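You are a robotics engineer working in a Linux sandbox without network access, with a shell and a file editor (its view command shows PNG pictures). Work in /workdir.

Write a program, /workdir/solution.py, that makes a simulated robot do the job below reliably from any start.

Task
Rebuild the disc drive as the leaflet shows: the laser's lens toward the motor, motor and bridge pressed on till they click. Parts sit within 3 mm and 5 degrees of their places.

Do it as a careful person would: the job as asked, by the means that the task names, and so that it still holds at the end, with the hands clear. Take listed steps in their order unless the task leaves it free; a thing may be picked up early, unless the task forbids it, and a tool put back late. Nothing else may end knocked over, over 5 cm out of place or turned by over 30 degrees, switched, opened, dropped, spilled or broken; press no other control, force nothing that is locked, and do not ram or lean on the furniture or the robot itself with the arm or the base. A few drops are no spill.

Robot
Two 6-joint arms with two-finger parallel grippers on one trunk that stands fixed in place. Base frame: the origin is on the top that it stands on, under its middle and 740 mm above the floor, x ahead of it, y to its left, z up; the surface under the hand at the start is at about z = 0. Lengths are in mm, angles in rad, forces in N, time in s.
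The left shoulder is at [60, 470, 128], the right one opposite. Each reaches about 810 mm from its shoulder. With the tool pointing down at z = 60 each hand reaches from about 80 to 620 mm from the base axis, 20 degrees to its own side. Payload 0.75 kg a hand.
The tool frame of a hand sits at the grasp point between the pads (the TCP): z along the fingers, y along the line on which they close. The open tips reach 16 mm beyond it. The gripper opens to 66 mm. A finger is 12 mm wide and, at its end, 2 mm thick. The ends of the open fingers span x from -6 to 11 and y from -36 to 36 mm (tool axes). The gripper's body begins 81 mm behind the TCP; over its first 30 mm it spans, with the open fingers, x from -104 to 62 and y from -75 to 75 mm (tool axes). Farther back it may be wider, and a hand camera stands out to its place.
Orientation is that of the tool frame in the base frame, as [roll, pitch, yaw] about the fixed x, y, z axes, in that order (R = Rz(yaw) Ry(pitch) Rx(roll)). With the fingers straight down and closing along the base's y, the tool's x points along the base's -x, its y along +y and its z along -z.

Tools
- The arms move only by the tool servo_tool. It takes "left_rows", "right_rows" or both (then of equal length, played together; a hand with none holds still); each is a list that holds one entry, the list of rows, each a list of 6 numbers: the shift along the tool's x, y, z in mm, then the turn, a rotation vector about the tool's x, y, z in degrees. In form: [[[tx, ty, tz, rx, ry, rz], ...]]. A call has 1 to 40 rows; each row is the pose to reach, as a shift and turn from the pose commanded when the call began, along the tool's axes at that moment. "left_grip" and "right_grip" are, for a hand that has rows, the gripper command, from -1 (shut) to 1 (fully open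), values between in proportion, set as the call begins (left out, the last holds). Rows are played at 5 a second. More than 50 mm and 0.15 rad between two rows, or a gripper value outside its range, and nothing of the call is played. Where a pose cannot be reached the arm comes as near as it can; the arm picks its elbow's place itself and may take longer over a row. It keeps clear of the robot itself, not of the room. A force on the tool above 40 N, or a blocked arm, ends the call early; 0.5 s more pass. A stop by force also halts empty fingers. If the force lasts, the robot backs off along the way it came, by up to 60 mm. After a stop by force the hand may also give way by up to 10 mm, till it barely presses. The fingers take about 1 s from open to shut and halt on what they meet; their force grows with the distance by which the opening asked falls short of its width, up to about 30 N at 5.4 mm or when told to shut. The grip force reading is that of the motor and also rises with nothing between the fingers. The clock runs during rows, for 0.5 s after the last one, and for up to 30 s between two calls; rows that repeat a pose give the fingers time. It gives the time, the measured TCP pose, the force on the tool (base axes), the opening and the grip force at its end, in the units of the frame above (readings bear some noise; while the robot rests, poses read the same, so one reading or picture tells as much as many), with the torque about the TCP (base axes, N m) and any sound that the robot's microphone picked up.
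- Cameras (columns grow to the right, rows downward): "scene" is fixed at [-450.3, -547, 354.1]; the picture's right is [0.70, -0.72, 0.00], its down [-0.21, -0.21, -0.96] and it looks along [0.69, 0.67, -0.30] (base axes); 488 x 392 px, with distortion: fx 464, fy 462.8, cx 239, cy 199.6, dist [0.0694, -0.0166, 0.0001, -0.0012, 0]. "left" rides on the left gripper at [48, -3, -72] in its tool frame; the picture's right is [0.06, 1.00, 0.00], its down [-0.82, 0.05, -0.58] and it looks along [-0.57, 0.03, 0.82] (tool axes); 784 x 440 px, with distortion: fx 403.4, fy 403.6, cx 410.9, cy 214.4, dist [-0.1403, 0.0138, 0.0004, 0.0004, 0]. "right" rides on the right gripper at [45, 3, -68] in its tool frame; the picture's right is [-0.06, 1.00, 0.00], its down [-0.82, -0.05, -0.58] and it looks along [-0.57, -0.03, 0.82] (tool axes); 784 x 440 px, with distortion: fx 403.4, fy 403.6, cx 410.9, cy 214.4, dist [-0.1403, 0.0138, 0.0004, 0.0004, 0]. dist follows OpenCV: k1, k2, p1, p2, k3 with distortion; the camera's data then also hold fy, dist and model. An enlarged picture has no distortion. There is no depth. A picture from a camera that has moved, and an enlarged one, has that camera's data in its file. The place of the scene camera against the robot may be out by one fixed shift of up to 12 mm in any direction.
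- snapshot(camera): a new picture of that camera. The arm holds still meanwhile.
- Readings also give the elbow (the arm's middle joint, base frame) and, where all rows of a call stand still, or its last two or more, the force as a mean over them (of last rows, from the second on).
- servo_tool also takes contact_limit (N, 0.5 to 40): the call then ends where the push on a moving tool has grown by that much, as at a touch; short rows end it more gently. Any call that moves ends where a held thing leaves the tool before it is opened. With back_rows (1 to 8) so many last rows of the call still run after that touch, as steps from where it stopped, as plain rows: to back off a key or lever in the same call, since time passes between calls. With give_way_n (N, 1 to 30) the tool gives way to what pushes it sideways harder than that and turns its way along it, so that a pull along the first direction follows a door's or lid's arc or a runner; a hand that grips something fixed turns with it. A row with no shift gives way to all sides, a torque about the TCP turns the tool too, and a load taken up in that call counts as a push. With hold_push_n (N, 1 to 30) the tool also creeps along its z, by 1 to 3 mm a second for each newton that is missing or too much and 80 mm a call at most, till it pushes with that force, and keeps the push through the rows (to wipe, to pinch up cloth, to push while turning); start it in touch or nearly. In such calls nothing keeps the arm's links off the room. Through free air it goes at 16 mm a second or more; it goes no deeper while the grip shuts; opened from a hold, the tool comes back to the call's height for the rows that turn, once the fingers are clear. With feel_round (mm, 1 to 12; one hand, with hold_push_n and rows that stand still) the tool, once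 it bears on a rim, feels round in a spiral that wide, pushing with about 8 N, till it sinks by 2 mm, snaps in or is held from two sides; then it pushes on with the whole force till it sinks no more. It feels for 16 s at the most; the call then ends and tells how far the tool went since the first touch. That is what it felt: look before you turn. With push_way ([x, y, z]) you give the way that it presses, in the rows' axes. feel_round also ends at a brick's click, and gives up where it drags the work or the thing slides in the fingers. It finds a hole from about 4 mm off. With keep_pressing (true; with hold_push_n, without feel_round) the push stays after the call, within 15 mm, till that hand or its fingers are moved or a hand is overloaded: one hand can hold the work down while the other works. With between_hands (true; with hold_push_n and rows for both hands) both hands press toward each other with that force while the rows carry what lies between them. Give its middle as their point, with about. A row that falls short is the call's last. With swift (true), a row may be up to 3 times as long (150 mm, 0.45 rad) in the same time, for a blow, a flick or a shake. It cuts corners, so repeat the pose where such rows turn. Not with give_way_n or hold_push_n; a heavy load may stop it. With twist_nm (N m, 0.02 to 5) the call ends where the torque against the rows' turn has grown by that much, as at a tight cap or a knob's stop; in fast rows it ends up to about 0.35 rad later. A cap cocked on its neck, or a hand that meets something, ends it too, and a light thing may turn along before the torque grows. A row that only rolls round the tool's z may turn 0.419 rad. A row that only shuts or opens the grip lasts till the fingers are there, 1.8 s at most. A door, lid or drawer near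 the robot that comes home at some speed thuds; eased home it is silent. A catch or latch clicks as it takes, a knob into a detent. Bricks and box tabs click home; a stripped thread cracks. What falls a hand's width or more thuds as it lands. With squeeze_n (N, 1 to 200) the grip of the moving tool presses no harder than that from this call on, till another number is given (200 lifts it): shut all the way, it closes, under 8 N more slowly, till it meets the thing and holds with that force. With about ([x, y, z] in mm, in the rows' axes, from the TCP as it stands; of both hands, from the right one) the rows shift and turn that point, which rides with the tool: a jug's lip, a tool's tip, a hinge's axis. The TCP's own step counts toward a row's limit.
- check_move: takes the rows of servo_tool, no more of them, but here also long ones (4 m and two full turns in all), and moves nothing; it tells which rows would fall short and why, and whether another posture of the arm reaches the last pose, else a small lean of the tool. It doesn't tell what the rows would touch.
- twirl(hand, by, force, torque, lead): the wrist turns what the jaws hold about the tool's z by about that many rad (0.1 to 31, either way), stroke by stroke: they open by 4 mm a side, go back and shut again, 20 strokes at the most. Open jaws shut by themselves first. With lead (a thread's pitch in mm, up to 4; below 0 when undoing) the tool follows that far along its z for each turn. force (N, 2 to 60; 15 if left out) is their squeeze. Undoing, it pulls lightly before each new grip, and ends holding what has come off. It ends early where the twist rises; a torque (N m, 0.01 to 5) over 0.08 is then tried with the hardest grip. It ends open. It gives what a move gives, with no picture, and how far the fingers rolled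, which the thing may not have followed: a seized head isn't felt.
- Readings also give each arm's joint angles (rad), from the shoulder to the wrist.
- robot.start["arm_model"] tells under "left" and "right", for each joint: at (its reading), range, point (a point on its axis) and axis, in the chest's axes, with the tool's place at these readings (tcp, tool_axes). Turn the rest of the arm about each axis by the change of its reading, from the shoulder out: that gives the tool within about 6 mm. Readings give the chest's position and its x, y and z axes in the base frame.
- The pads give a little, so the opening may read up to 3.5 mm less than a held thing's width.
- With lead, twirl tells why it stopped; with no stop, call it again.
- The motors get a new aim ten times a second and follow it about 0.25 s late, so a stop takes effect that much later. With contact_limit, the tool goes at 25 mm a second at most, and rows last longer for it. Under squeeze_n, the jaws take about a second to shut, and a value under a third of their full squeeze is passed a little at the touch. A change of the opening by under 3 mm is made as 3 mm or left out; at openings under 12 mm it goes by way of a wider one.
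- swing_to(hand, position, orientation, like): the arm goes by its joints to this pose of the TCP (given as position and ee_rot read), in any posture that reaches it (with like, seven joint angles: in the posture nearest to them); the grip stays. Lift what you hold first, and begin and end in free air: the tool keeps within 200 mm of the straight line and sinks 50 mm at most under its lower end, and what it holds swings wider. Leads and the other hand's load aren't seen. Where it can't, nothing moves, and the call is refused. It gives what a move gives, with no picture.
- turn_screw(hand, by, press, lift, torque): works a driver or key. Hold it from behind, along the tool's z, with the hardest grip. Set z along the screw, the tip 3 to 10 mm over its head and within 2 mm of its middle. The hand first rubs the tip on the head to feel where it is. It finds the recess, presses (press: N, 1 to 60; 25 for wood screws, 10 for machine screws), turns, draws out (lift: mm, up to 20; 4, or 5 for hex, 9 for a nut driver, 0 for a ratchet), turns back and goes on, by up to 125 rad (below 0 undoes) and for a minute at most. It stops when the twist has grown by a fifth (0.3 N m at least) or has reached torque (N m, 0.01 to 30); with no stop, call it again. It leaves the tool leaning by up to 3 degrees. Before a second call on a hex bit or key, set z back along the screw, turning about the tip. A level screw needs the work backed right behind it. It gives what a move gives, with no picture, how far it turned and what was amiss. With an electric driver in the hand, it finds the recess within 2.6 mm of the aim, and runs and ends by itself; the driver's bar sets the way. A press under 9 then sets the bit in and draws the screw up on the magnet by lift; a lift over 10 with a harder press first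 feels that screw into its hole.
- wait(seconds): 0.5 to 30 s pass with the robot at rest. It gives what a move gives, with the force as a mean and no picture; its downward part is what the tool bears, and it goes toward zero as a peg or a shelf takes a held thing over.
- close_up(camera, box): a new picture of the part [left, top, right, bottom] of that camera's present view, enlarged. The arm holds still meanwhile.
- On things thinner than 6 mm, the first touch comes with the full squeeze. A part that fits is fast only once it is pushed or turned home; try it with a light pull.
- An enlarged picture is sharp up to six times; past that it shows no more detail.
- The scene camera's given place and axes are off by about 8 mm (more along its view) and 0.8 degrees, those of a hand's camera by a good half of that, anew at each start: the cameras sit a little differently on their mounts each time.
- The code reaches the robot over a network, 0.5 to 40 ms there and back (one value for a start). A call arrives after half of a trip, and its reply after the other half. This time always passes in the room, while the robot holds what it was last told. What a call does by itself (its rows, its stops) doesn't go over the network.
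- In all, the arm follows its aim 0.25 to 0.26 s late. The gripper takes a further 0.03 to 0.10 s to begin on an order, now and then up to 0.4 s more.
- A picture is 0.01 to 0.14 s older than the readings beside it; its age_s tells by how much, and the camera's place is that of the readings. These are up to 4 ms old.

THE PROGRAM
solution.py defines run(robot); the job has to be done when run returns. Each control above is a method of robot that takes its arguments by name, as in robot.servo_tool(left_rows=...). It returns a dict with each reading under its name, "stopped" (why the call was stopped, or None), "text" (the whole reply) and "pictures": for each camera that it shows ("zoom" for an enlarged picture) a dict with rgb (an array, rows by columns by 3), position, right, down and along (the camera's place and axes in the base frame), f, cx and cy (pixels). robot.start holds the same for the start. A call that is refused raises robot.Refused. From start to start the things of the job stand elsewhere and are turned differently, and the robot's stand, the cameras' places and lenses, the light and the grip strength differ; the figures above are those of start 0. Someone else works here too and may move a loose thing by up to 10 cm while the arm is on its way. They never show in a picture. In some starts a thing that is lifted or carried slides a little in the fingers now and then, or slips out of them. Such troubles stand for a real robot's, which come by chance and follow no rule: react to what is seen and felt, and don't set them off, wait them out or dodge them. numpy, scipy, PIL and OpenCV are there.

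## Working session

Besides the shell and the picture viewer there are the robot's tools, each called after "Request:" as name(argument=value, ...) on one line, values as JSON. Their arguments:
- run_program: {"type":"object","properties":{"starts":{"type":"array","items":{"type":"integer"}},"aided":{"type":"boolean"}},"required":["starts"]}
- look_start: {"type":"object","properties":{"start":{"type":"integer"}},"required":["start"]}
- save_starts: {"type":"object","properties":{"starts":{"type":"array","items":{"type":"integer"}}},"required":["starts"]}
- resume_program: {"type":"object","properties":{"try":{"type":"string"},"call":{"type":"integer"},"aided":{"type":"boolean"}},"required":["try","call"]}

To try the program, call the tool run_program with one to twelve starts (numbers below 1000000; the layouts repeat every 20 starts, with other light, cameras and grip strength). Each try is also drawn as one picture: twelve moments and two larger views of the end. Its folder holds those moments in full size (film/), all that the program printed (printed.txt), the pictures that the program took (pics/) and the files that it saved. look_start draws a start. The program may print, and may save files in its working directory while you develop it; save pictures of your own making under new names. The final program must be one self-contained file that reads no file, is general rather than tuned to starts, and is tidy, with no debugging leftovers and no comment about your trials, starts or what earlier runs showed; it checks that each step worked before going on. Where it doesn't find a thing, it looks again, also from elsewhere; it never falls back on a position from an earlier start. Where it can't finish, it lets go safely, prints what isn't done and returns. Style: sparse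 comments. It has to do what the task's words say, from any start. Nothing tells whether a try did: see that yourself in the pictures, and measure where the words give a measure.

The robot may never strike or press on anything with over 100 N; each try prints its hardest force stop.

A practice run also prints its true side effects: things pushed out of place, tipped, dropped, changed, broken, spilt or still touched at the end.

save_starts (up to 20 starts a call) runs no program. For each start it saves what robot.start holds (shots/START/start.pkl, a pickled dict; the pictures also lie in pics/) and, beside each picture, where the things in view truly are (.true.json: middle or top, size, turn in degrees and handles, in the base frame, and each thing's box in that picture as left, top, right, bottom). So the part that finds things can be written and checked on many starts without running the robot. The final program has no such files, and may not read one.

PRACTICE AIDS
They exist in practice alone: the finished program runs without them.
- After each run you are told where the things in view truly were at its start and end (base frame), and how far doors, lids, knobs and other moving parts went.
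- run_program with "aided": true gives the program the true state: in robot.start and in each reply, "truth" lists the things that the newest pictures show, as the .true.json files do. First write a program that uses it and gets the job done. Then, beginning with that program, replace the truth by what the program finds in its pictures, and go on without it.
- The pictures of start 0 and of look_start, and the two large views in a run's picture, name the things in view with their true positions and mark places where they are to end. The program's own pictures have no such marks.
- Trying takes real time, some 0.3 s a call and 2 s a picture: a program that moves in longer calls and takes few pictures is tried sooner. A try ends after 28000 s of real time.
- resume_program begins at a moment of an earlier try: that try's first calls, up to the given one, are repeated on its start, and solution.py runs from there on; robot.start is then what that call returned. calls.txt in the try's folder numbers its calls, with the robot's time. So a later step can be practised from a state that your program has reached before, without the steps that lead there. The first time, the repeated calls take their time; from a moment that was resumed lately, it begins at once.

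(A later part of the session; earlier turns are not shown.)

```bash
cd /workdir; ls; cat b.sh; wc -l src/*; cat src/c_arm.py
```

```text
b.sh
dev
pics
runs
shots
solution.py
src
start0
view
#!/bin/sh
cd /workdir && python3 dev/build.py $1 src/a_vision.py src/b_parts.py src/c_arm.py src/d_hand.py src/e_world.py src/f_plan.py src/g_job.py
   478 src/a_vision.py
   115 src/b_parts.py
   238 src/c_arm.py
   248 src/d_hand.py
   276 src/e_world.py
   301 src/f_plan.py
   488 src/g_job.py
  2144 total
from a_vision import *

# ---------------------------------------------------------------- arms

UPPER_ARM, FOREARM, HAND = np.array([59.5, 0.0, 300.0]), 300.0, 199.7
LOWEST = np.array([-3.0, -1.7, 0.55, -2.0, 0.25, -2.98])
HIGHEST = np.array([3.0, 1.16, 2.95, 2.0, 2.14, 2.98])
STIFFNESS = np.array([300.0, 300, 300, 110, 110, 110])
SCATTER = np.array([1.2, 2.0, 3.0, 2.0, 2.5, 3.0]) * 1e-3
BEARING = 11.0


class Trouble(Exception):
    """A step that did not work."""


class NoWay(Trouble):
    """A pose that the arm can't get to."""


class Gone(Trouble):
    """A part is not where it was."""


class Dropped(Gone):
    """A part has left the fingers."""


def about_y(a):
    c, s = np.cos(a), np.sin(a)
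    return np.array([[c, 0, s], [0, 1, 0], [-s, 0, c]])


def about_z(a):
    c, s = np.cos(a), np.sin(a)
    return np.array([[c, -s, 0], [s, c, 0], [0, 0, 1]])


def downward(yaw, lean=0.0):
    """Fingers down, the camera looking toward yaw, the tips leaning that way (degrees)."""
    return spin(yaw) @ about_y(-np.radians(lean)) @ np.diag([-1.0, 1.0, -1.0])


def levers(q):
    """The loads on the shoulder and the elbow, about 1 at full stretch."""
    outer = np.sin(q[1] + q[2])
    return (UPPER_ARM @ [np.cos(q[1]), 0, np.sin(q[1])] + FOREARM * outer) / 500, outer


def note(*words):  #dev
    if "LOG" in globals(): jot(len(LOG) - 1, *words)  #dev
    else: print(*words)  #dev
#dev
#dev
class Arm:
    """One arm, in the coordinates of its own readings. Its commands lead each joint by that joint's friction."""

    def __init__(self, robot, side):
        self.robot, self.side = robot, side
        self.shoulder = np.array([60.0, 470.0 if side == "left" else -470.0, 128.0])
        self.take(robot.start)
        self.command = self.forward(self.q - [0, 0.010, 0.004, 0, 0, 0])
        self.way = np.zeros(6)
        self.band = np.zeros((6, 2))
        self.band_doubt = np.array([np.diag([4e-3, h]) ** 2 for h in (7e-4, 2.5e-3, 1.5e-3, 7e-4, 7e-4, 7e-4)])
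        self.sounds = []

    def links(self, q):
        """The elbow, the wrist and the tool's pose."""
        R = about_z(q[0]) @ about_y(q[1])
        elbow = self.shoulder + R @ UPPER_ARM
        R = R @ about_y(q[2])
        wrist = elbow + FOREARM * R[:, 2]
        R = R @ about_z(q[3]) @ about_y(q[4]) @ about_z(q[5])
        return elbow, wrist, pose(R, wrist + HAND * R[:, 2])

    def forward(self, q):
        return self.links(q)[2]

    def joints(self, T):
        w = T[:3, 3] - HAND * T[:3, 2] - self.shoulder
        upper, d = np.linalg.norm(UPPER_ARM), np.linalg.norm(w)
        bend = np.arccos(np.clip((d * d - upper ** 2 - FOREARM ** 2) / (2 * upper * FOREARM), -1, 1))
        skew = np.arctan2(UPPER_ARM[0], UPPER_ARM[2])
        rise = np.arctan2(np.hypot(w[0], w[1]), w[2]) - np.arctan2(FOREARM * np.sin(bend), upper + FOREARM * np.cos(bend))
        waist = np.arctan2(w[1], w[0])
        R = (about_z(waist) @ about_y(rise + bend)).T @ T[:3, :3]
        return np.array([waist, rise - skew, bend + skew, np.arctan2(R[1, 2], R[0, 2]),
                         np.arccos(np.clip(R[2, 2], -1, 1)), np.arctan2(R[2, 1], -R[2, 0])])

    def lead(self, q):
        """How far the command has to be ahead of each joint: sag, and friction that grows with the load."""
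        inner, outer = levers(q)
        middle = np.array([0, -20 * inner, -9 * outer, 0, 0, 0]) * 1e-3 + self.band[:, 0]
        half = np.array([2.3, 13.5 * inner, 6.5 * outer, 1.5, 2.2, 1.5]) * 1e-3 + self.band[:, 1]
        return middle + self.way * np.maximum(half, 0)

    def take(self, reply):
        self.read = pose(Rotation.from_euler("xyz", reply[self.side + "_ee_rot"]).as_matrix(), reply[self.side + "_position"])
        self.q = self.joints(self.read)
        self.opening = reply[self.side + "_opening"]
        self.grip_force = reply[self.side + "_grasp_force"]
        self.force = np.array(reply[self.side + "_ft_force"])
        self.stopped = reply.get("stopped")

    def _rows(self, aims):
        rows, last = [], np.zeros(3)
        for T in inv(self.command) @ np.array(aims):
            turn = Rotation.from_matrix(T[:3, :3]).as_rotvec()
            last = min(turn, turn - 2 * np.pi * unit(turn), key=lambda v: np.linalg.norm(v - last))
            rows.append(np.r_[T[:3, 3], np.degrees(last)].round(4).tolist())
        return {self.side + "_rows": [rows]}

    def allows(self, path):
        """Whether the arm stays clear of the robot itself along these joint places."""
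        aims = self._subdivided([self.forward(q) for q in path])
        return not self._short_rows(aims[::-1 - len(aims) // 40][::-1])

    def gets_to(self, q):
        """Whether the arm is clear of the robot itself at these joint places, whatever the way there."""
        goal = self.forward(q + self.lead(q))
        over = self.joints(raised(goal, 110))
        return 6 not in self._short_rows([self.forward(self.q + (over - self.q) * k / 4) for k in range(1, 5)] + [raised(goal, 40), goal])

    def _short_rows(self, aims):
        try:
            verdict, short, rest = self.robot.check_move(**self._rows(aims))["text"].partition("short")
        except self.robot.Refused:
            return [len(aims)]
        return [int(row) for row in re.findall(r"\d+", rest.split("(")[0])] or [len(aims)] * bool(short)

    def play(self, aims, **options):
        """Sends commanded poses as they are; True if nothing stopped it."""
        try:
            reply = self.robot.servo_tool(**self._rows(aims), **options)
        except self.robot.Refused as refusal:
            raise Trouble("a move was refused: %s" % refusal)
        self.take(reply)
        self.command = self.read if self.stopped else aims[-1]
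        if not self.stopped and "out of reach" in reply["text"]:
            self.stopped, self.command = "out of reach", self.forward(self.q + self.lead(self.q))
        self.sounds += re.findall("snap|click|pop", str(reply.get("heard")))
        if reply.get("heard"): note("heard", reply["heard"])  #dev
        return not self.stopped

    def bend(self):
        """Near full stretch the elbow may fold the wrong way, so such an arm is first drawn in by its joints."""
        if self.q[2] > LOWEST[2]:
            return
        R, p = self.read[:3, :3], self.read[:3, 3]
        T = pose(R, p + 70 * unit((self.shoulder - p) * [1, 1, 0]) + 15 * UP)
        try:
            self.take(self.robot.swing_to(hand=self.side, position=T[:3, 3].tolist(), like=np.insert(self.joints(T), 2, 0).tolist(),
                                          orientation=Rotation.from_matrix(R).as_euler("xyz").tolist()))
        except self.robot.Refused as refusal:
            raise Trouble("a move was refused: %s" % refusal)
        self.command = self.read if self.stopped else T

    def follow(self, path, learn=True, **options):
        """Goes through these joint places."""
        aims, q, turned_joints = [], self.q, np.zeros(6, bool)
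        for goal in path:
            going = np.abs(goal - q) > 2.5e-4
            self.way = np.where(going, np.sign(goal - q), self.way)
            q, turned_joints = np.where(going, goal, q), turned_joints | going
            aims.append(self.forward(q + self.lead(q)))
        aims = self._subdivided(aims)
        before = self.q
        for k in range(0, len(aims), 20):
            if self.play(aims[k:k + 20], **options) and self.force[2] > BEARING:
                self.stopped = "it bears on something"
            if self.stopped:
                return False
        if learn:
            self._learn(np.linalg.norm(q - before), q - self.q, turned_joints)
        return True

    def _subdivided(self, aims):
        rows, last = [], self.command
        for T in aims:
            x = gap(T, last)
            n = 1 + int(max(np.linalg.norm(x[:3]) / 48, np.linalg.norm(x[3:]) / 0.145))
            rows += [moved(last, x * k / n) for k in range(1, n + 1)]
            last = T
        return rows

    def _learn(self, travel, miss, turned_joints):
        """A small Kalman filter per joint for the middle and the half width of its dead band."""
        for j in range(6):
            self.band_doubt[j] += np.diag([(0.008 * travel) ** 2 + 9e-4 ** 2, (0.001 * travel) ** 2 + 1e-4 ** 2])
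            if turned_joints[j]:
                h = np.array([1.0, self.way[j]])
                gain = self.band_doubt[j] @ h / (h @ self.band_doubt[j] @ h + SCATTER[j] ** 2)
                self.band[j] += gain * np.clip(miss[j], -0.015, 0.015)
                self.band_doubt[j] -= np.outer(gain, h @ self.band_doubt[j])

    def route(self, stops, pace, start=None):
        """Joint places through the stops, swinging round the shoulder and eased in and out; pace is in mm a row, for each leg."""
        knots = [self.read if start is None else start] + list(stops)
        Q = np.array([self.joints(T) for T in knots])
        P = np.array([T[:3, 3] for T in knots]) - self.shoulder
        polar = np.c_[np.hypot(P[:, 0], P[:, 1]), np.unwrap(np.arctan2(P[:, 1], P[:, 0])), P[:, 2]]
        rows = np.maximum(np.linalg.norm(np.diff(P, axis=0), axis=1) / pace, np.abs(np.diff(Q, axis=0)).max(1) / 0.12)
        marks = np.r_[0, np.cumsum(rows + 1e-6)]
        path, done = [], 0.0
        while done < marks[-1]:
            done = min(marks[-1], done + min(1.0, 0.35 + done, 0.15 + 0.5 * (marks[-1] - done)))
            R = self.forward([np.interp(done, marks, column) for column in Q.T])[:3, :3]
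            r, a, z = (np.interp(done, marks, column) for column in polar.T)
            path.append(self.joints(pose(R, self.shoulder + [r * np.cos(a), r * np.sin(a), z])))
        return path + path[-1:]

    def glide(self, stops, pace=35.0, **options):
        return self.follow(self.route(stops, pace), **options)

    def land(self, T, within=0.7, tries=3):
        """Comes to rest at T with every joint turning as it does on the way down, so that the way on down is true."""
        q = self.joints(T)
        run = q - self.joints(raised(T, 9))
        run = np.where(run > -1e-3, 1, -1) * np.maximum(np.abs(run), 0.006)
        for _ in range(tries):
            far = int(np.linalg.norm(gap(self.forward(q - run), self.read)[:3]) / 14)
            start = [self.q + (q - run - self.q) * (k + 1) / (far + 1) for k in range(far)]
            if not self.follow(start + [q - k * run for k in (1, 1, 0.66, 0.33, 0, 0)]):
                return False
            miss = gap(T, self.read)
            if np.hypot(*miss[:2]) < within and abs(miss[2]) < 1.6:
                break
        return True

    def carry_on(self, shift, pace, **options):
        """Shifts the command, which keeps its lead."""
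        n = 1 + int(np.linalg.norm(shift[:3]) / pace)
        return self.play([moved(self.command, shift * min(k / n, 1)) for k in range(1, n + 2)], **options)

    def grip(self, opening, rows=6, **options):
        """Sets the fingers (mm; 0 shuts them) while the arm holds still."""
        return self.play([self.command] * rows, **{self.side + "_grip": float(np.clip(opening / 33 - 1, -1, 1))}, **options)
```

```bash
cd /workdir; cat src/g_job.py
```

```text
from f_plan import *

# ---------------------------------------------------------------- the job

NUDGES = [(0, 0), (0, 0), (0, 0), (-1.3, 0), (0, -1.3), (1.3, 0), (0, 1.3)]
HARDEST_PRESS = 35.0


class Load:
    """A part in the fingers, at G in the tool frame."""

    def __init__(self, thing, G, width):
        self.thing, self.kind, self.G, self.width = thing, thing.kind, G, width
        self.origin, self.score, self.attitude = thing.T, 0.65, G[:3, :3]


def misplacement(kind, T, goal):
    """How far a part is from its goal: sideways, upward (mm), and its turn (degrees)."""
    x = gap(T, goal)
    return np.hypot(*x[:2]), x[2], tilt(T) if kind.round else np.degrees(np.linalg.norm(x[3:]))


class Job:
    def __init__(self, robot):
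        self.hands = [Hand(robot, side) for side in ("left", "right")]
        self.world = World()
        self.seats = leaflet_steps()
        self.hand, self.load = None, None
        self.survey = Survey(self.world, np.array([-40.0, -90.0]), 300)

    # ---- moving and looking

    def park(self, hand):
        x, y, z = PARKS[hand.side]
        T = pose(downward(np.degrees(np.arctan2(y - hand.shoulder[1], x - hand.shoulder[0]))), (x, y, z))
        if hand.sightings:
            hand.follow(Space(self.world, hand).way(hand.model(hand.joints(T), hand.x) @ inv(hand.mount), hand.opening))
        else:
            hand.glide([T])

    def use(self, hand):
        if self.hand not in (None, hand):
            self.park(self.hand)
        self.hand = hand

    def travel(self, T, opening=None):
        hand, load = self.hand, self.load
        if opening and opening < hand.opening - 3:
            hand.grip(opening, 2)
        space = Space(self.world, hand, load and load.thing)
        path = space.way(T, hand.opening, load and box_planes(load.kind, load.G), 28.0 if load else 38.0)
        if load: inject(self, path)  #dev
        if not hand.follow(path):
            note("stopped", hand.stopped)  #dev
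            self.check_load()
            hand.glide([raised(hand.read, 25)])
            raise Trouble("the arm was stopped on its way")
        self.check_load()
        if opening and opening > hand.opening + 3:
            hand.grip(opening, 2)

    def check_load(self):
        if self.load and self.hand.opening < self.load.width - 6.5:
            raise Dropped("the %s left the fingers" % self.load.kind.name)

    def look(self):
        load = self.load
        return self.hand.look(self.world.others(load and load.thing), load and (load.kind, load.G))

    def scan(self, T, inside=False):
        self.travel(T, 66)
        view = self.look()
        self.world.review(view)
        self.world.notice(view, inside)
        self.survey.saw(view)

    def calibrate(self, hand):
        """Finds the chassis, then views it from other sides to learn how this arm's readings are off."""
        self.use(hand)
        inward = -60.0 if hand.side == "left" else 60.0
        for shift in ((0, 0), (60, 0), (-60, 0), (0, 60), (0, -60)):
            hand.glide([hand.reading(hand.viewpoint(np.array([*shift, 10.0]), downward(inward, 8), 330, 18))])
            view = self.look()
            if view.anchored:
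                break
        else:
            raise Trouble("the chassis was not found")
        self.world.trim_leaflet(view)
        for turn, lean, distance in ((-55, 5, 260), (70, 8, 230)):
            target = np.array([0, -inward, 10])
            views = [hand.viewpoint(target, downward(inward + np.sign(inward) * k * turn, lean), distance) for k in (1, 0.6, 0.3)]
            space = Space(self.world, hand)
            for T in views:
                if np.isfinite(space.strain(T)) and space.clearance(T, 66) > 30:
                    self.scan(T)
                    break

    def search(self, wanted, views, inside=False, hands=None):
        """Looks at what has not been seen yet until wanted() holds."""
        for _ in range(views):
            if wanted():
                break
            gain, hand, T = self.survey.next_view(hands or self.hands, self.hand)
            note("search", round(gain, 1), hand and hand.side, hand and T[:3, 3].round(), [k.name for k in self.world.missing()])  #dev
            if hand is None:
                break
            self.use(hand)
            try:
                self.scan(T, inside)
            except Trouble:
                hand.bar(T)

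    def loose(self, kind):
        return [t for t in self.world.things if t.kind is kind and not t.seat]

    def lose(self, thing, spread):
        """The thing is somewhere round where it was."""
        if thing in self.world.things:
            self.world.things.remove(thing)
        self.survey = Survey(self.world, thing.middle(), spread)
        self.world.hints[thing.kind] = np.r_[thing.middle()[:2], 22]

    def discard(self, thing):
        """The thing is not as it was taken to be, so it is looked for anew."""
        self.world.duds.append((thing.kind, thing.middle()))
        self.lose(thing, 110)

    def find(self, seat):
        kind = seat.kind
        for thing in self.loose(kind):
            if thing.failures >= 3:
                self.discard(thing)
        self.search(lambda: any(t.quality > 0.42 for t in self.loose(kind)), 12, inside=True)
        if not self.loose(kind):
            print("no %s was found; it may have fallen into its seat" % kind.name)
            self.world.duds = []
            self.world.things.append(Thing(kind, seat.T))
        return min(self.loose(kind), key=lambda t: (t.quality < 0.5, t.failures, tilt(t.T) > 15, np.linalg.norm(t.middle())))

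    # ---- taking

    def plan(self, thing, seat, keep=None, stay=0.0):
        """A plan to the seat if there is a fair one, else to a free place on the board."""
        def cheapest(goals, leans, makeshift):
            return plan_carry(self.world, self.hands, thing, goals, self.hand, styles(thing.kind, leans, makeshift), keep, stay)
        plan = cheapest(seat_goals(seat), LEANS, False) if tilt(thing.T) < 55 else Plan(np.inf)
        if plan.cost > 15:
            leans = (0, 20, -20, 35, -35, 50, -50, 58, -58) + ((80, -80, 110, -110, 145, -145, 180) if tilt(thing.T) > 60 else ())
            other = cheapest(resting_goals(self.world, thing), leans, True)
            if other.cost + 8 < plan.cost:
                plan, seat = other, None
        if plan.hand is None:
            self.discard(thing)
            raise Gone("the %s can't be reached" % thing.kind.name)
        plan.seat = seat
        note("plan", plan.hand.side, "cost %.1f" % plan.cost, "seat" if seat else "rest", "tool", plan.pick[:3, 3].round(), plan.pick[:3, 2].round(2), plan.pick[:3, 0].round(2))  #dev
        return plan

    def inspect(self, thing, reach):
        """A close look at a loose thing; False if it is not there."""
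        view, world = self.look(), self.world
        seen = world.recognise(view, thing.kind, thing.middle(), reach, thing)
        if seen.quality < 0.6:
            seen = better(seen, world.judge(view, thing.kind, thing.T, belief(4, 5), world.hiders(view, thing), thorough=True))
        seen = world.settled(view, seen, thing)
        note("inspect", thing.kind.name, describe(seen), "moved", (seen.middle() - thing.middle()).round(1))  #dev
        if seen.quality > 0.36 or seen.edges > np.interp(seen.colours, [0.07, 0.08, 0.4], [1, 0.66, 0.55]):
            thing.T, thing.quality = seen.T, max(seen.quality, 0.51)
            world.review(view, thing)
            return True
        if thing.quality > 0.5 and world.concealed(thing, view.camera[:3, 3]):
            return True
        self.discard(thing)
        world.notice(view)
        self.survey.saw(view)
        return False

    def approach(self, thing, seat):
        """Brings a hand over the thing, with a plan that rests on a close look."""
        plan = self.plan(thing, seat)
        for k in range(8):
            self.use(plan.hand)
            over = backed(plan.pick, 45)
            try:
                self.travel(over, open_for(plan.width))
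            except NoWay:
                self.hand.bar(plan.pick, 0.2)
                plan = self.plan(thing, seat)
                continue
            if not self.inspect(thing, 35 if thing.kind.large else 20):
                raise Gone("the %s is not where it was seen" % thing.kind.name)
            width, plan = plan.width, self.plan(thing, seat, plan.pick, 2.0 + k * k)
            x = gap(backed(plan.pick, 45), over)
            if plan.hand is self.hand and plan.width == width and np.linalg.norm(x[:3]) < 14 and np.linalg.norm(x[3:]) < 0.15:
                if self.hand.allows([self.hand.posture(plan.pick)]):
                    return plan
                self.hand.bar(plan.pick)
                plan = self.plan(thing, seat)
        raise Trouble("the %s could not be approached" % thing.kind.name)

    def take(self, thing, plan):
        hand, kind = self.hand, thing.kind
        hand.glide([hand.reading(backed(plan.pick, d)) for d in (28, 16)], 10.0)
        hand.glide([hand.reading(plan.pick)], 4.0, learn=False, contact_limit=14)
        for corrections in range(3):
            miss = gap(hand.tool(), plan.pick)[:3]
            note("take miss", miss.round(1), hand.stopped, hand.force)  #dev
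            if corrections == 2 or hand.stopped or (miss[2] < 1.5 and np.hypot(*miss[:2]) < 1.5):
                break
            hand.carry_on(np.r_[-miss, 0, 0, 0], 4.0)
        if hand.force[2] > 9:
            hand.bear(-1.0, TIP)
        if miss[2] < 4:
            G = inv(hand.tool()) @ plan.held
            hand.grip(0, 8, squeeze_n=kind.squeeze)
            note("gripped", hand.opening, hand.grip_force)  #dev
            if plan.width - 6 < hand.opening < plan.width + 3:
                G[1, 3] -= apply(G, kind.shape.centre)[1]
                self.load = Load(thing, G, plan.width)
                hand.glide([hand.reading(raised(hand.tool(), 14))], 6.0)
                return self.check_load()
            hand.grip(open_for(plan.width), squeeze_n=200)
        hand.glide([backed(hand.read, 30)], 10.0)
        raise Trouble("the fingers missed the %s" % kind.name)

    # ---- putting

    def sight_load(self, view):
        """Finds the part in the fingers, where it may have slid or swung, and gives its pose on the bench."""
        hand, load, kind = self.hand, self.load, self.load.kind
        shape, to_camera = kind.shape, inv(hand.mount)
        prior = turned(belief([2.5, 0.7, 2.5], [1.5, 4, 6 if kind.round else 1.5]), to_camera)
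        depths = (0,) if kind.round else kind.depths
        fit = fittest(locate(view.picture, shape, G, prior, 16, (), 2, depths) for G in kind.phases(to_camera @ load.G))
        if fit.score < load.score - 0.1:
            swings = [pose(about_y(np.radians(a)), TIP + [0, 0, sunk]) @ pose(p=-TIP) for sunk in (0, 5) for a in (
                range(-24, 25, 6) if kind.large else range(-96, 97, 12))]
            other = fittest(locate(view.picture, shape, to_camera @ swing @ load.G, prior / 2, 30, (), 1) for swing in swings)
            other = fittest(locate(view.picture, shape, G, prior, 6, (), 1, depths) for G in kind.phases(other.T))
            fit = other if other.merit > fit.merit + 0.05 else fit
        still = fittest(refine(view.picture, shape, G, G, belief(0.3, 0.5), (), (3, 1.8)) for G in kind.phases(to_camera @ load.G))
        if still.score > fit.score - 0.01:
            fit = still
        elif fit.score > 0.35:
            # A slight tilt is hard to see, so the part is taken to have kept its attitude if that fits about as well.
            R = to_camera[:3, :3] @ load.attitude
            kept = pose(onto(fit.T[:3, 2], R[:, 2]) @ fit.T[:3, :3] if kind.round else R, fit.T[:3, 3])
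            kept = refine(view.picture, shape, fit.T, kept, belief(2.5, 0.8), (), (3, 1.8))
            if kept.score > fit.score - 0.03:
                fit = kept
            else:
                load.attitude = (hand.mount @ fit.T)[:3, :3]
        note("in hand", load.kind.name, "score %.2f m %.2f n %d" % (fit.score, fit.merit, fit.count), "change", (gap(hand.mount @ fit.T, load.G) * [1, 1, 1, 57, 57, 57]).round(1), "open", hand.opening, view.anchored)  #dev
        NOTES.append(("hand", len(LOG) - 1, load.kind.name, fit.T, view.camera, fit.score, hand.mount, hand.opening))  #dev
        if fit.score > 0.35:
            load.G = hand.mount @ fit.T
        load.score = max(fit.score, 0.5)
        return hand.tool() @ load.G

    def sight_seat(self, view, seat):
        """Where the seat is in this view: the part that carries it has some play."""
        if seat.base:
            base, guess = seat.base, view.back @ seat.base.T
            hiders = self.world.hiders(view, base.part) + [(self.load.kind.shape, inv(self.hand.mount) @ self.load.G, 1.0)]
            fit = refine(view.picture, base.kind.shape, guess, guess, turned(belief([0.8, 0.8, 0.4], 0.4), view.back), hiders, (7, 4, 2.5, 1.8))
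            note("base", round(fit.score, 2), fit.count, (gap(view.camera @ fit.T, base.T) * [1, 1, 1, 57, 57, 57]).round(1))  #dev
            if fit.score > 0.5 and fit.count > 50:
                return view.camera @ fit.T @ inv(base.T) @ seat.T
        return seat.T

    def aim(self, goal, height):
        """The tool pose that holds the load so high over the goal; a round part keeps its turn and a slight tilt."""
        load = self.load
        if load.kind.round:
            M = self.hand.tool() @ load.G
            righting = unit(np.cross(M[:3, 2], UP)) * np.radians(max(tilt(M) - 1.5, 0))
            goal = pose(rot(righting) @ M[:3, :3], goal[:3, 3])
        return raised(goal, height) @ inv(load.G)

    def line_up(self, seat, height, nudge, tightness):
        """Brings the load straight over its seat; tightness is what the plan took the pose at the seat to cost."""
        hand, kind = self.hand, seat.kind
        space, blind, bumps = Space(self.world, hand, self.load.thing), 0, 0
        for k in range(6):
            view = self.look()
            blind = 0 if view.anchored else blind + 1
            if blind == 3 or bumps == 2:
                raise Trouble("the %s could not be lined up" % kind.name)
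            M = self.sight_load(view)
            goal = pose(p=(*nudge, 0)) @ self.sight_seat(view, seat)
            aside, up, turn = misplacement(kind, M, goal)
            note("line up", (M[:3, 3] - goal[:3, 3]).round(1), "turn %.1f" % turn)  #dev
            if tilt(M) > 30 or space.cost(self.aim(goal, 0), loosened(self.load.width), 4, 45) > tightness + 15:
                raise Trouble("the %s has shifted in the fingers" % kind.name)
            slack = 1 + 0.2 * k
            if aside < 0.7 * slack and abs(up - height) < 3 and turn < (0.6 if kind.large else 3.0) * slack and k and not blind:
                break
            if not hand.land(hand.reading(self.aim(goal, height))):
                note("bump", hand.stopped, hand.force)  #dev
                bumps += 1
                hand.glide([raised(hand.read, 8)], 5.0)
            self.check_load()

    def lower(self, seat, height):
        """Goes straight down with the load; True if it has then sunk into its seat about so far."""
        hand = self.hand
        drop = (hand.tool() @ self.load.G)[2, 3] - seat.T[2, 3] - height
        if drop > 0:
            hand.carry_on(gap(hand.reading(raised(hand.tool(), -drop)), hand.read), 2.5, contact_limit=18)
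        elif height > 0:
            return True
        self.check_load()
        M = self.sight_load(self.look())
        aside, up, turn = misplacement(seat.kind, M, seat.T)
        note("lowered to", height, (M[:3, 3] - seat.T[:3, 3]).round(1), "turn %.1f" % turn, "force", hand.force, hand.stopped and hand.stopped[:20])  #dev
        return aside < 2.8 and up < max(height + 4, 3.5 if seat.clicks else 0)

    def clicked(self):
        return bool(self.hand.sounds) and self.hand.sounds[-1] != "pop"

    def press(self):
        """Presses down harder and harder until it clicks."""
        hand = self.hand
        middle, top, force = self.load.G[:3, 3], hand.tool()[2, 3], 3.0
        while not self.clicked() and hand.force[2] < HARDEST_PRESS and force < 60 and hand.tool()[2, 3] > top - 7 and not hand.stopped:
            force += np.clip((HARDEST_PRESS - hand.force[2]) / 3, 2, 4)
            hand.bear(force, middle)
            note("press", round(force), round(hand.tool()[2, 3] - top, 1), hand.force, hand.stopped)  #dev
        return self.clicked()

    def insert(self, seat, tightness):
        hand, unclicked = self.hand, 0
        hand.sounds = []
        for k, nudge in enumerate(NUDGES):
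            self.line_up(seat, seat.depth + 3.5, nudge, tightness)
            if k:
                hand.feel(min(seat.kind.squeeze, 7), 2.5)
                self.check_load()
            if (seat.depth < 10 or self.lower(seat, seat.depth - 8)) and self.lower(seat, -1.5):
                hand.stopped = None
                if not seat.clicks or self.press():
                    return
                unclicked += 1
            hand.glide([hand.reading(raised(hand.tool(), seat.T[2, 3] + seat.depth + 8 - (hand.tool() @ self.load.G)[2, 3]))], 5.0)
            self.check_load()
            if unclicked == 2:
                raise Trouble("the %s would not click" % seat.kind.name)
        raise Trouble("the %s would not go in" % seat.kind.name)

    def release(self):
        hand, load = self.hand, self.load
        hand.bear(0.0, TIP)
        load.thing.T, space = hand.tool() @ load.G, Space(self.world, hand, load.thing)
        hand.grip(max(open_for(load.width), loosened(load.width), key=lambda w: min(space.clearance(hand.tool(), w), 3)), 4, squeeze_n=200)
        self.load = None
        clear = raised(hand.tool(), 24)
        hand.glide([hand.reading(clear), hand.reading(backed(clear, 20))], np.array([8.0, 14.0]))

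    def put_down(self, goal):
        """Sets the load down on a free place."""
        hand, load = self.hand, self.load
        cloud = load.kind.shape.cloud
        floor = apply(goal, cloud)[:, 2].min()
        self.travel(raised(goal, 16) @ inv(load.G))
        lowest = apply(self.sight_load(self.look()), cloud)[:, 2].min()
        hand.glide([hand.reading(raised(hand.tool(), floor + 0.5 - lowest))], 4.0, learn=False, contact_limit=14)
        self.release()
        self.inspect(load.thing, 25)

    def sits(self, seat, thing):
        """Whether a new picture shows the part in its seat. A part that has clicked gets the benefit of the doubt."""
        view, kind, benefit = self.look(), seat.kind, 0.12 * seat.clicks
        hiders = self.world.hiders(view, thing)
        seen = self.world.judge(view, kind, seat.T, belief([2, 2, 1.5], [1.5, 1.5, 4]), hiders, thorough=True)
        home = self.world.judge(view, kind, seat.T, belief(0.5, 0.4), hiders)
        note("free", kind.name, describe(seen), "home", describe(home))  #dev
        if home.edges + benefit > seen.edges - 0.03:
            seen = home
        aside, up, turn = misplacement(kind, seen.T, seat.T)
        note("verify", seat.kind.name, describe(seen), "off", (seen.T[:3, 3] - seat.T[:3, 3]).round(1))  #dev
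        NOTES.append(("seat", len(LOG) - 1, seat.kind.name, view.back @ seen.T, view.camera, seen.quality, self.hand.mount, self.hand.opening))  #dev
        return seen.edges + benefit > 0.5 and seen.colours > 0.05 and aside < 2.5 and up < 2.5 and turn < (4 if kind.large else 8)

    def fit(self, seat):
        thing = self.find(seat)
        thing.failures += 1
        plan = self.approach(thing, seat)
        self.take(thing, plan)
        thing.failures = 0
        if not plan.seat:
            return self.put_down(plan.goal)
        place = plan.goal @ inv(self.load.G)
        self.travel(raised(place, seat.depth + 12))
        self.insert(seat, min(Space(self.world, self.hand, thing).cost(place, loosened(plan.width), 4, 45), 30))
        self.release()
        if not self.sits(seat, thing) or (seat.clicks and not self.clicked()):
            self.inspect(thing, 20)
            raise Trouble("the %s does not sit right" % seat.kind.name)
        thing.T, thing.seat, seat.part = seat.T, seat, thing

    def rid(self):
        """Sets the load down where it came from or on another free place."""
        hand, load = self.hand, self.load
        space, grip = Space(self.world, hand, load.thing), inv(load.G)
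        goals = resting_goals(self.world, load.thing)(grip)
        if not in_chassis(load.origin[:3, 3]) and tilt(hand.tool() @ load.G) < 30 and tilt(load.origin) < 3:
            goals.append((-2.0, load.origin))
        costs = np.array([extra + space.cost(goal @ grip, loosened(load.width), 4, 45) for extra, goal in goals])
        for k in np.argsort(costs)[:4]:
            try:
                if self.load and np.isfinite(costs[k]):
                    self.put_down(goals[k][1])
            except Dropped:
                return
            except Trouble as trouble:
                print("trouble:", trouble)

    def recover(self, trouble):
        """Leaves the hand empty and in free air."""
        print("trouble:", trouble)
        hand, load = self.hand, self.load
        if not isinstance(trouble, Gone):
            hand.faults += 1
        if load and not isinstance(trouble, Dropped):
            self.rid()
        if self.load:
            load.thing.T = hand.tool() @ load.G
            self.load = None
            self.lose(load.thing, 130)
            hand.grip(loosened(load.width), 3, squeeze_n=200)
            hand.glide([raised(hand.read, 30)], 10.0)

    def prepare(self):
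        left, right = self.hands
        right.bend()
        self.park(right)
        left.bend()
        self.calibrate(left)
        self.search(lambda: not {DECK, BRIDGE, CLAMP} & set(self.world.missing(0.42)), 2, hands=[left])
        self.calibrate(right)
        self.search(lambda: not self.world.missing(0.42), 7)
        for t in self.world.things: note("known", t.kind.name, describe(t))  #dev

    def notice_pops(self):
        """A pop tells that the part last pressed on has come off again."""
        pressed = [seat for seat in self.seats if seat.clicks and seat.part]
        for hand in self.hands:
            if pressed and hand.sounds[-1:] == ["pop"]:
                pressed[-1].part.seat, pressed[-1].part = None, None
            hand.sounds = []

    def assemble(self):
        tries = {seat: 0 for seat in self.seats}
        while True:
            seat = next((seat for seat in self.seats if not seat.part), None)
            if seat is None or tries[seat] == 10:
                return
            if not tries[seat]: checkpoint(self, seat)  #dev
            if sum(tries.values()) - sum(t > 0 for t in tries.values()) > 12: return  #dev
            for hand in self.hands:
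                hand.faults *= tries[seat] > 0
            tries[seat] += 1
            try:
                self.fit(seat)
            except Trouble as trouble:
                self.recover(trouble)
            self.notice_pops()

    def finish(self):
        """Takes the hand clear and tells what is not done."""
        try:
            self.use(None)
        except Trouble:
            self.hand.glide([raised(self.hand.read, 40)])
        undone = [seat.kind.name for seat in self.seats if not seat.part]
        print("not fitted: " + ", ".join(undone) if undone else "the drive is rebuilt")


def run(robot):
    job = Job(robot)
    if RESUME: job = restored(robot)  #dev
    try:
        if RESUME: job.prepare = lambda: None  #dev
        job.prepare()
        job.assemble()
    except Trouble as trouble:
        print("trouble:", trouble)
    job.finish()
```

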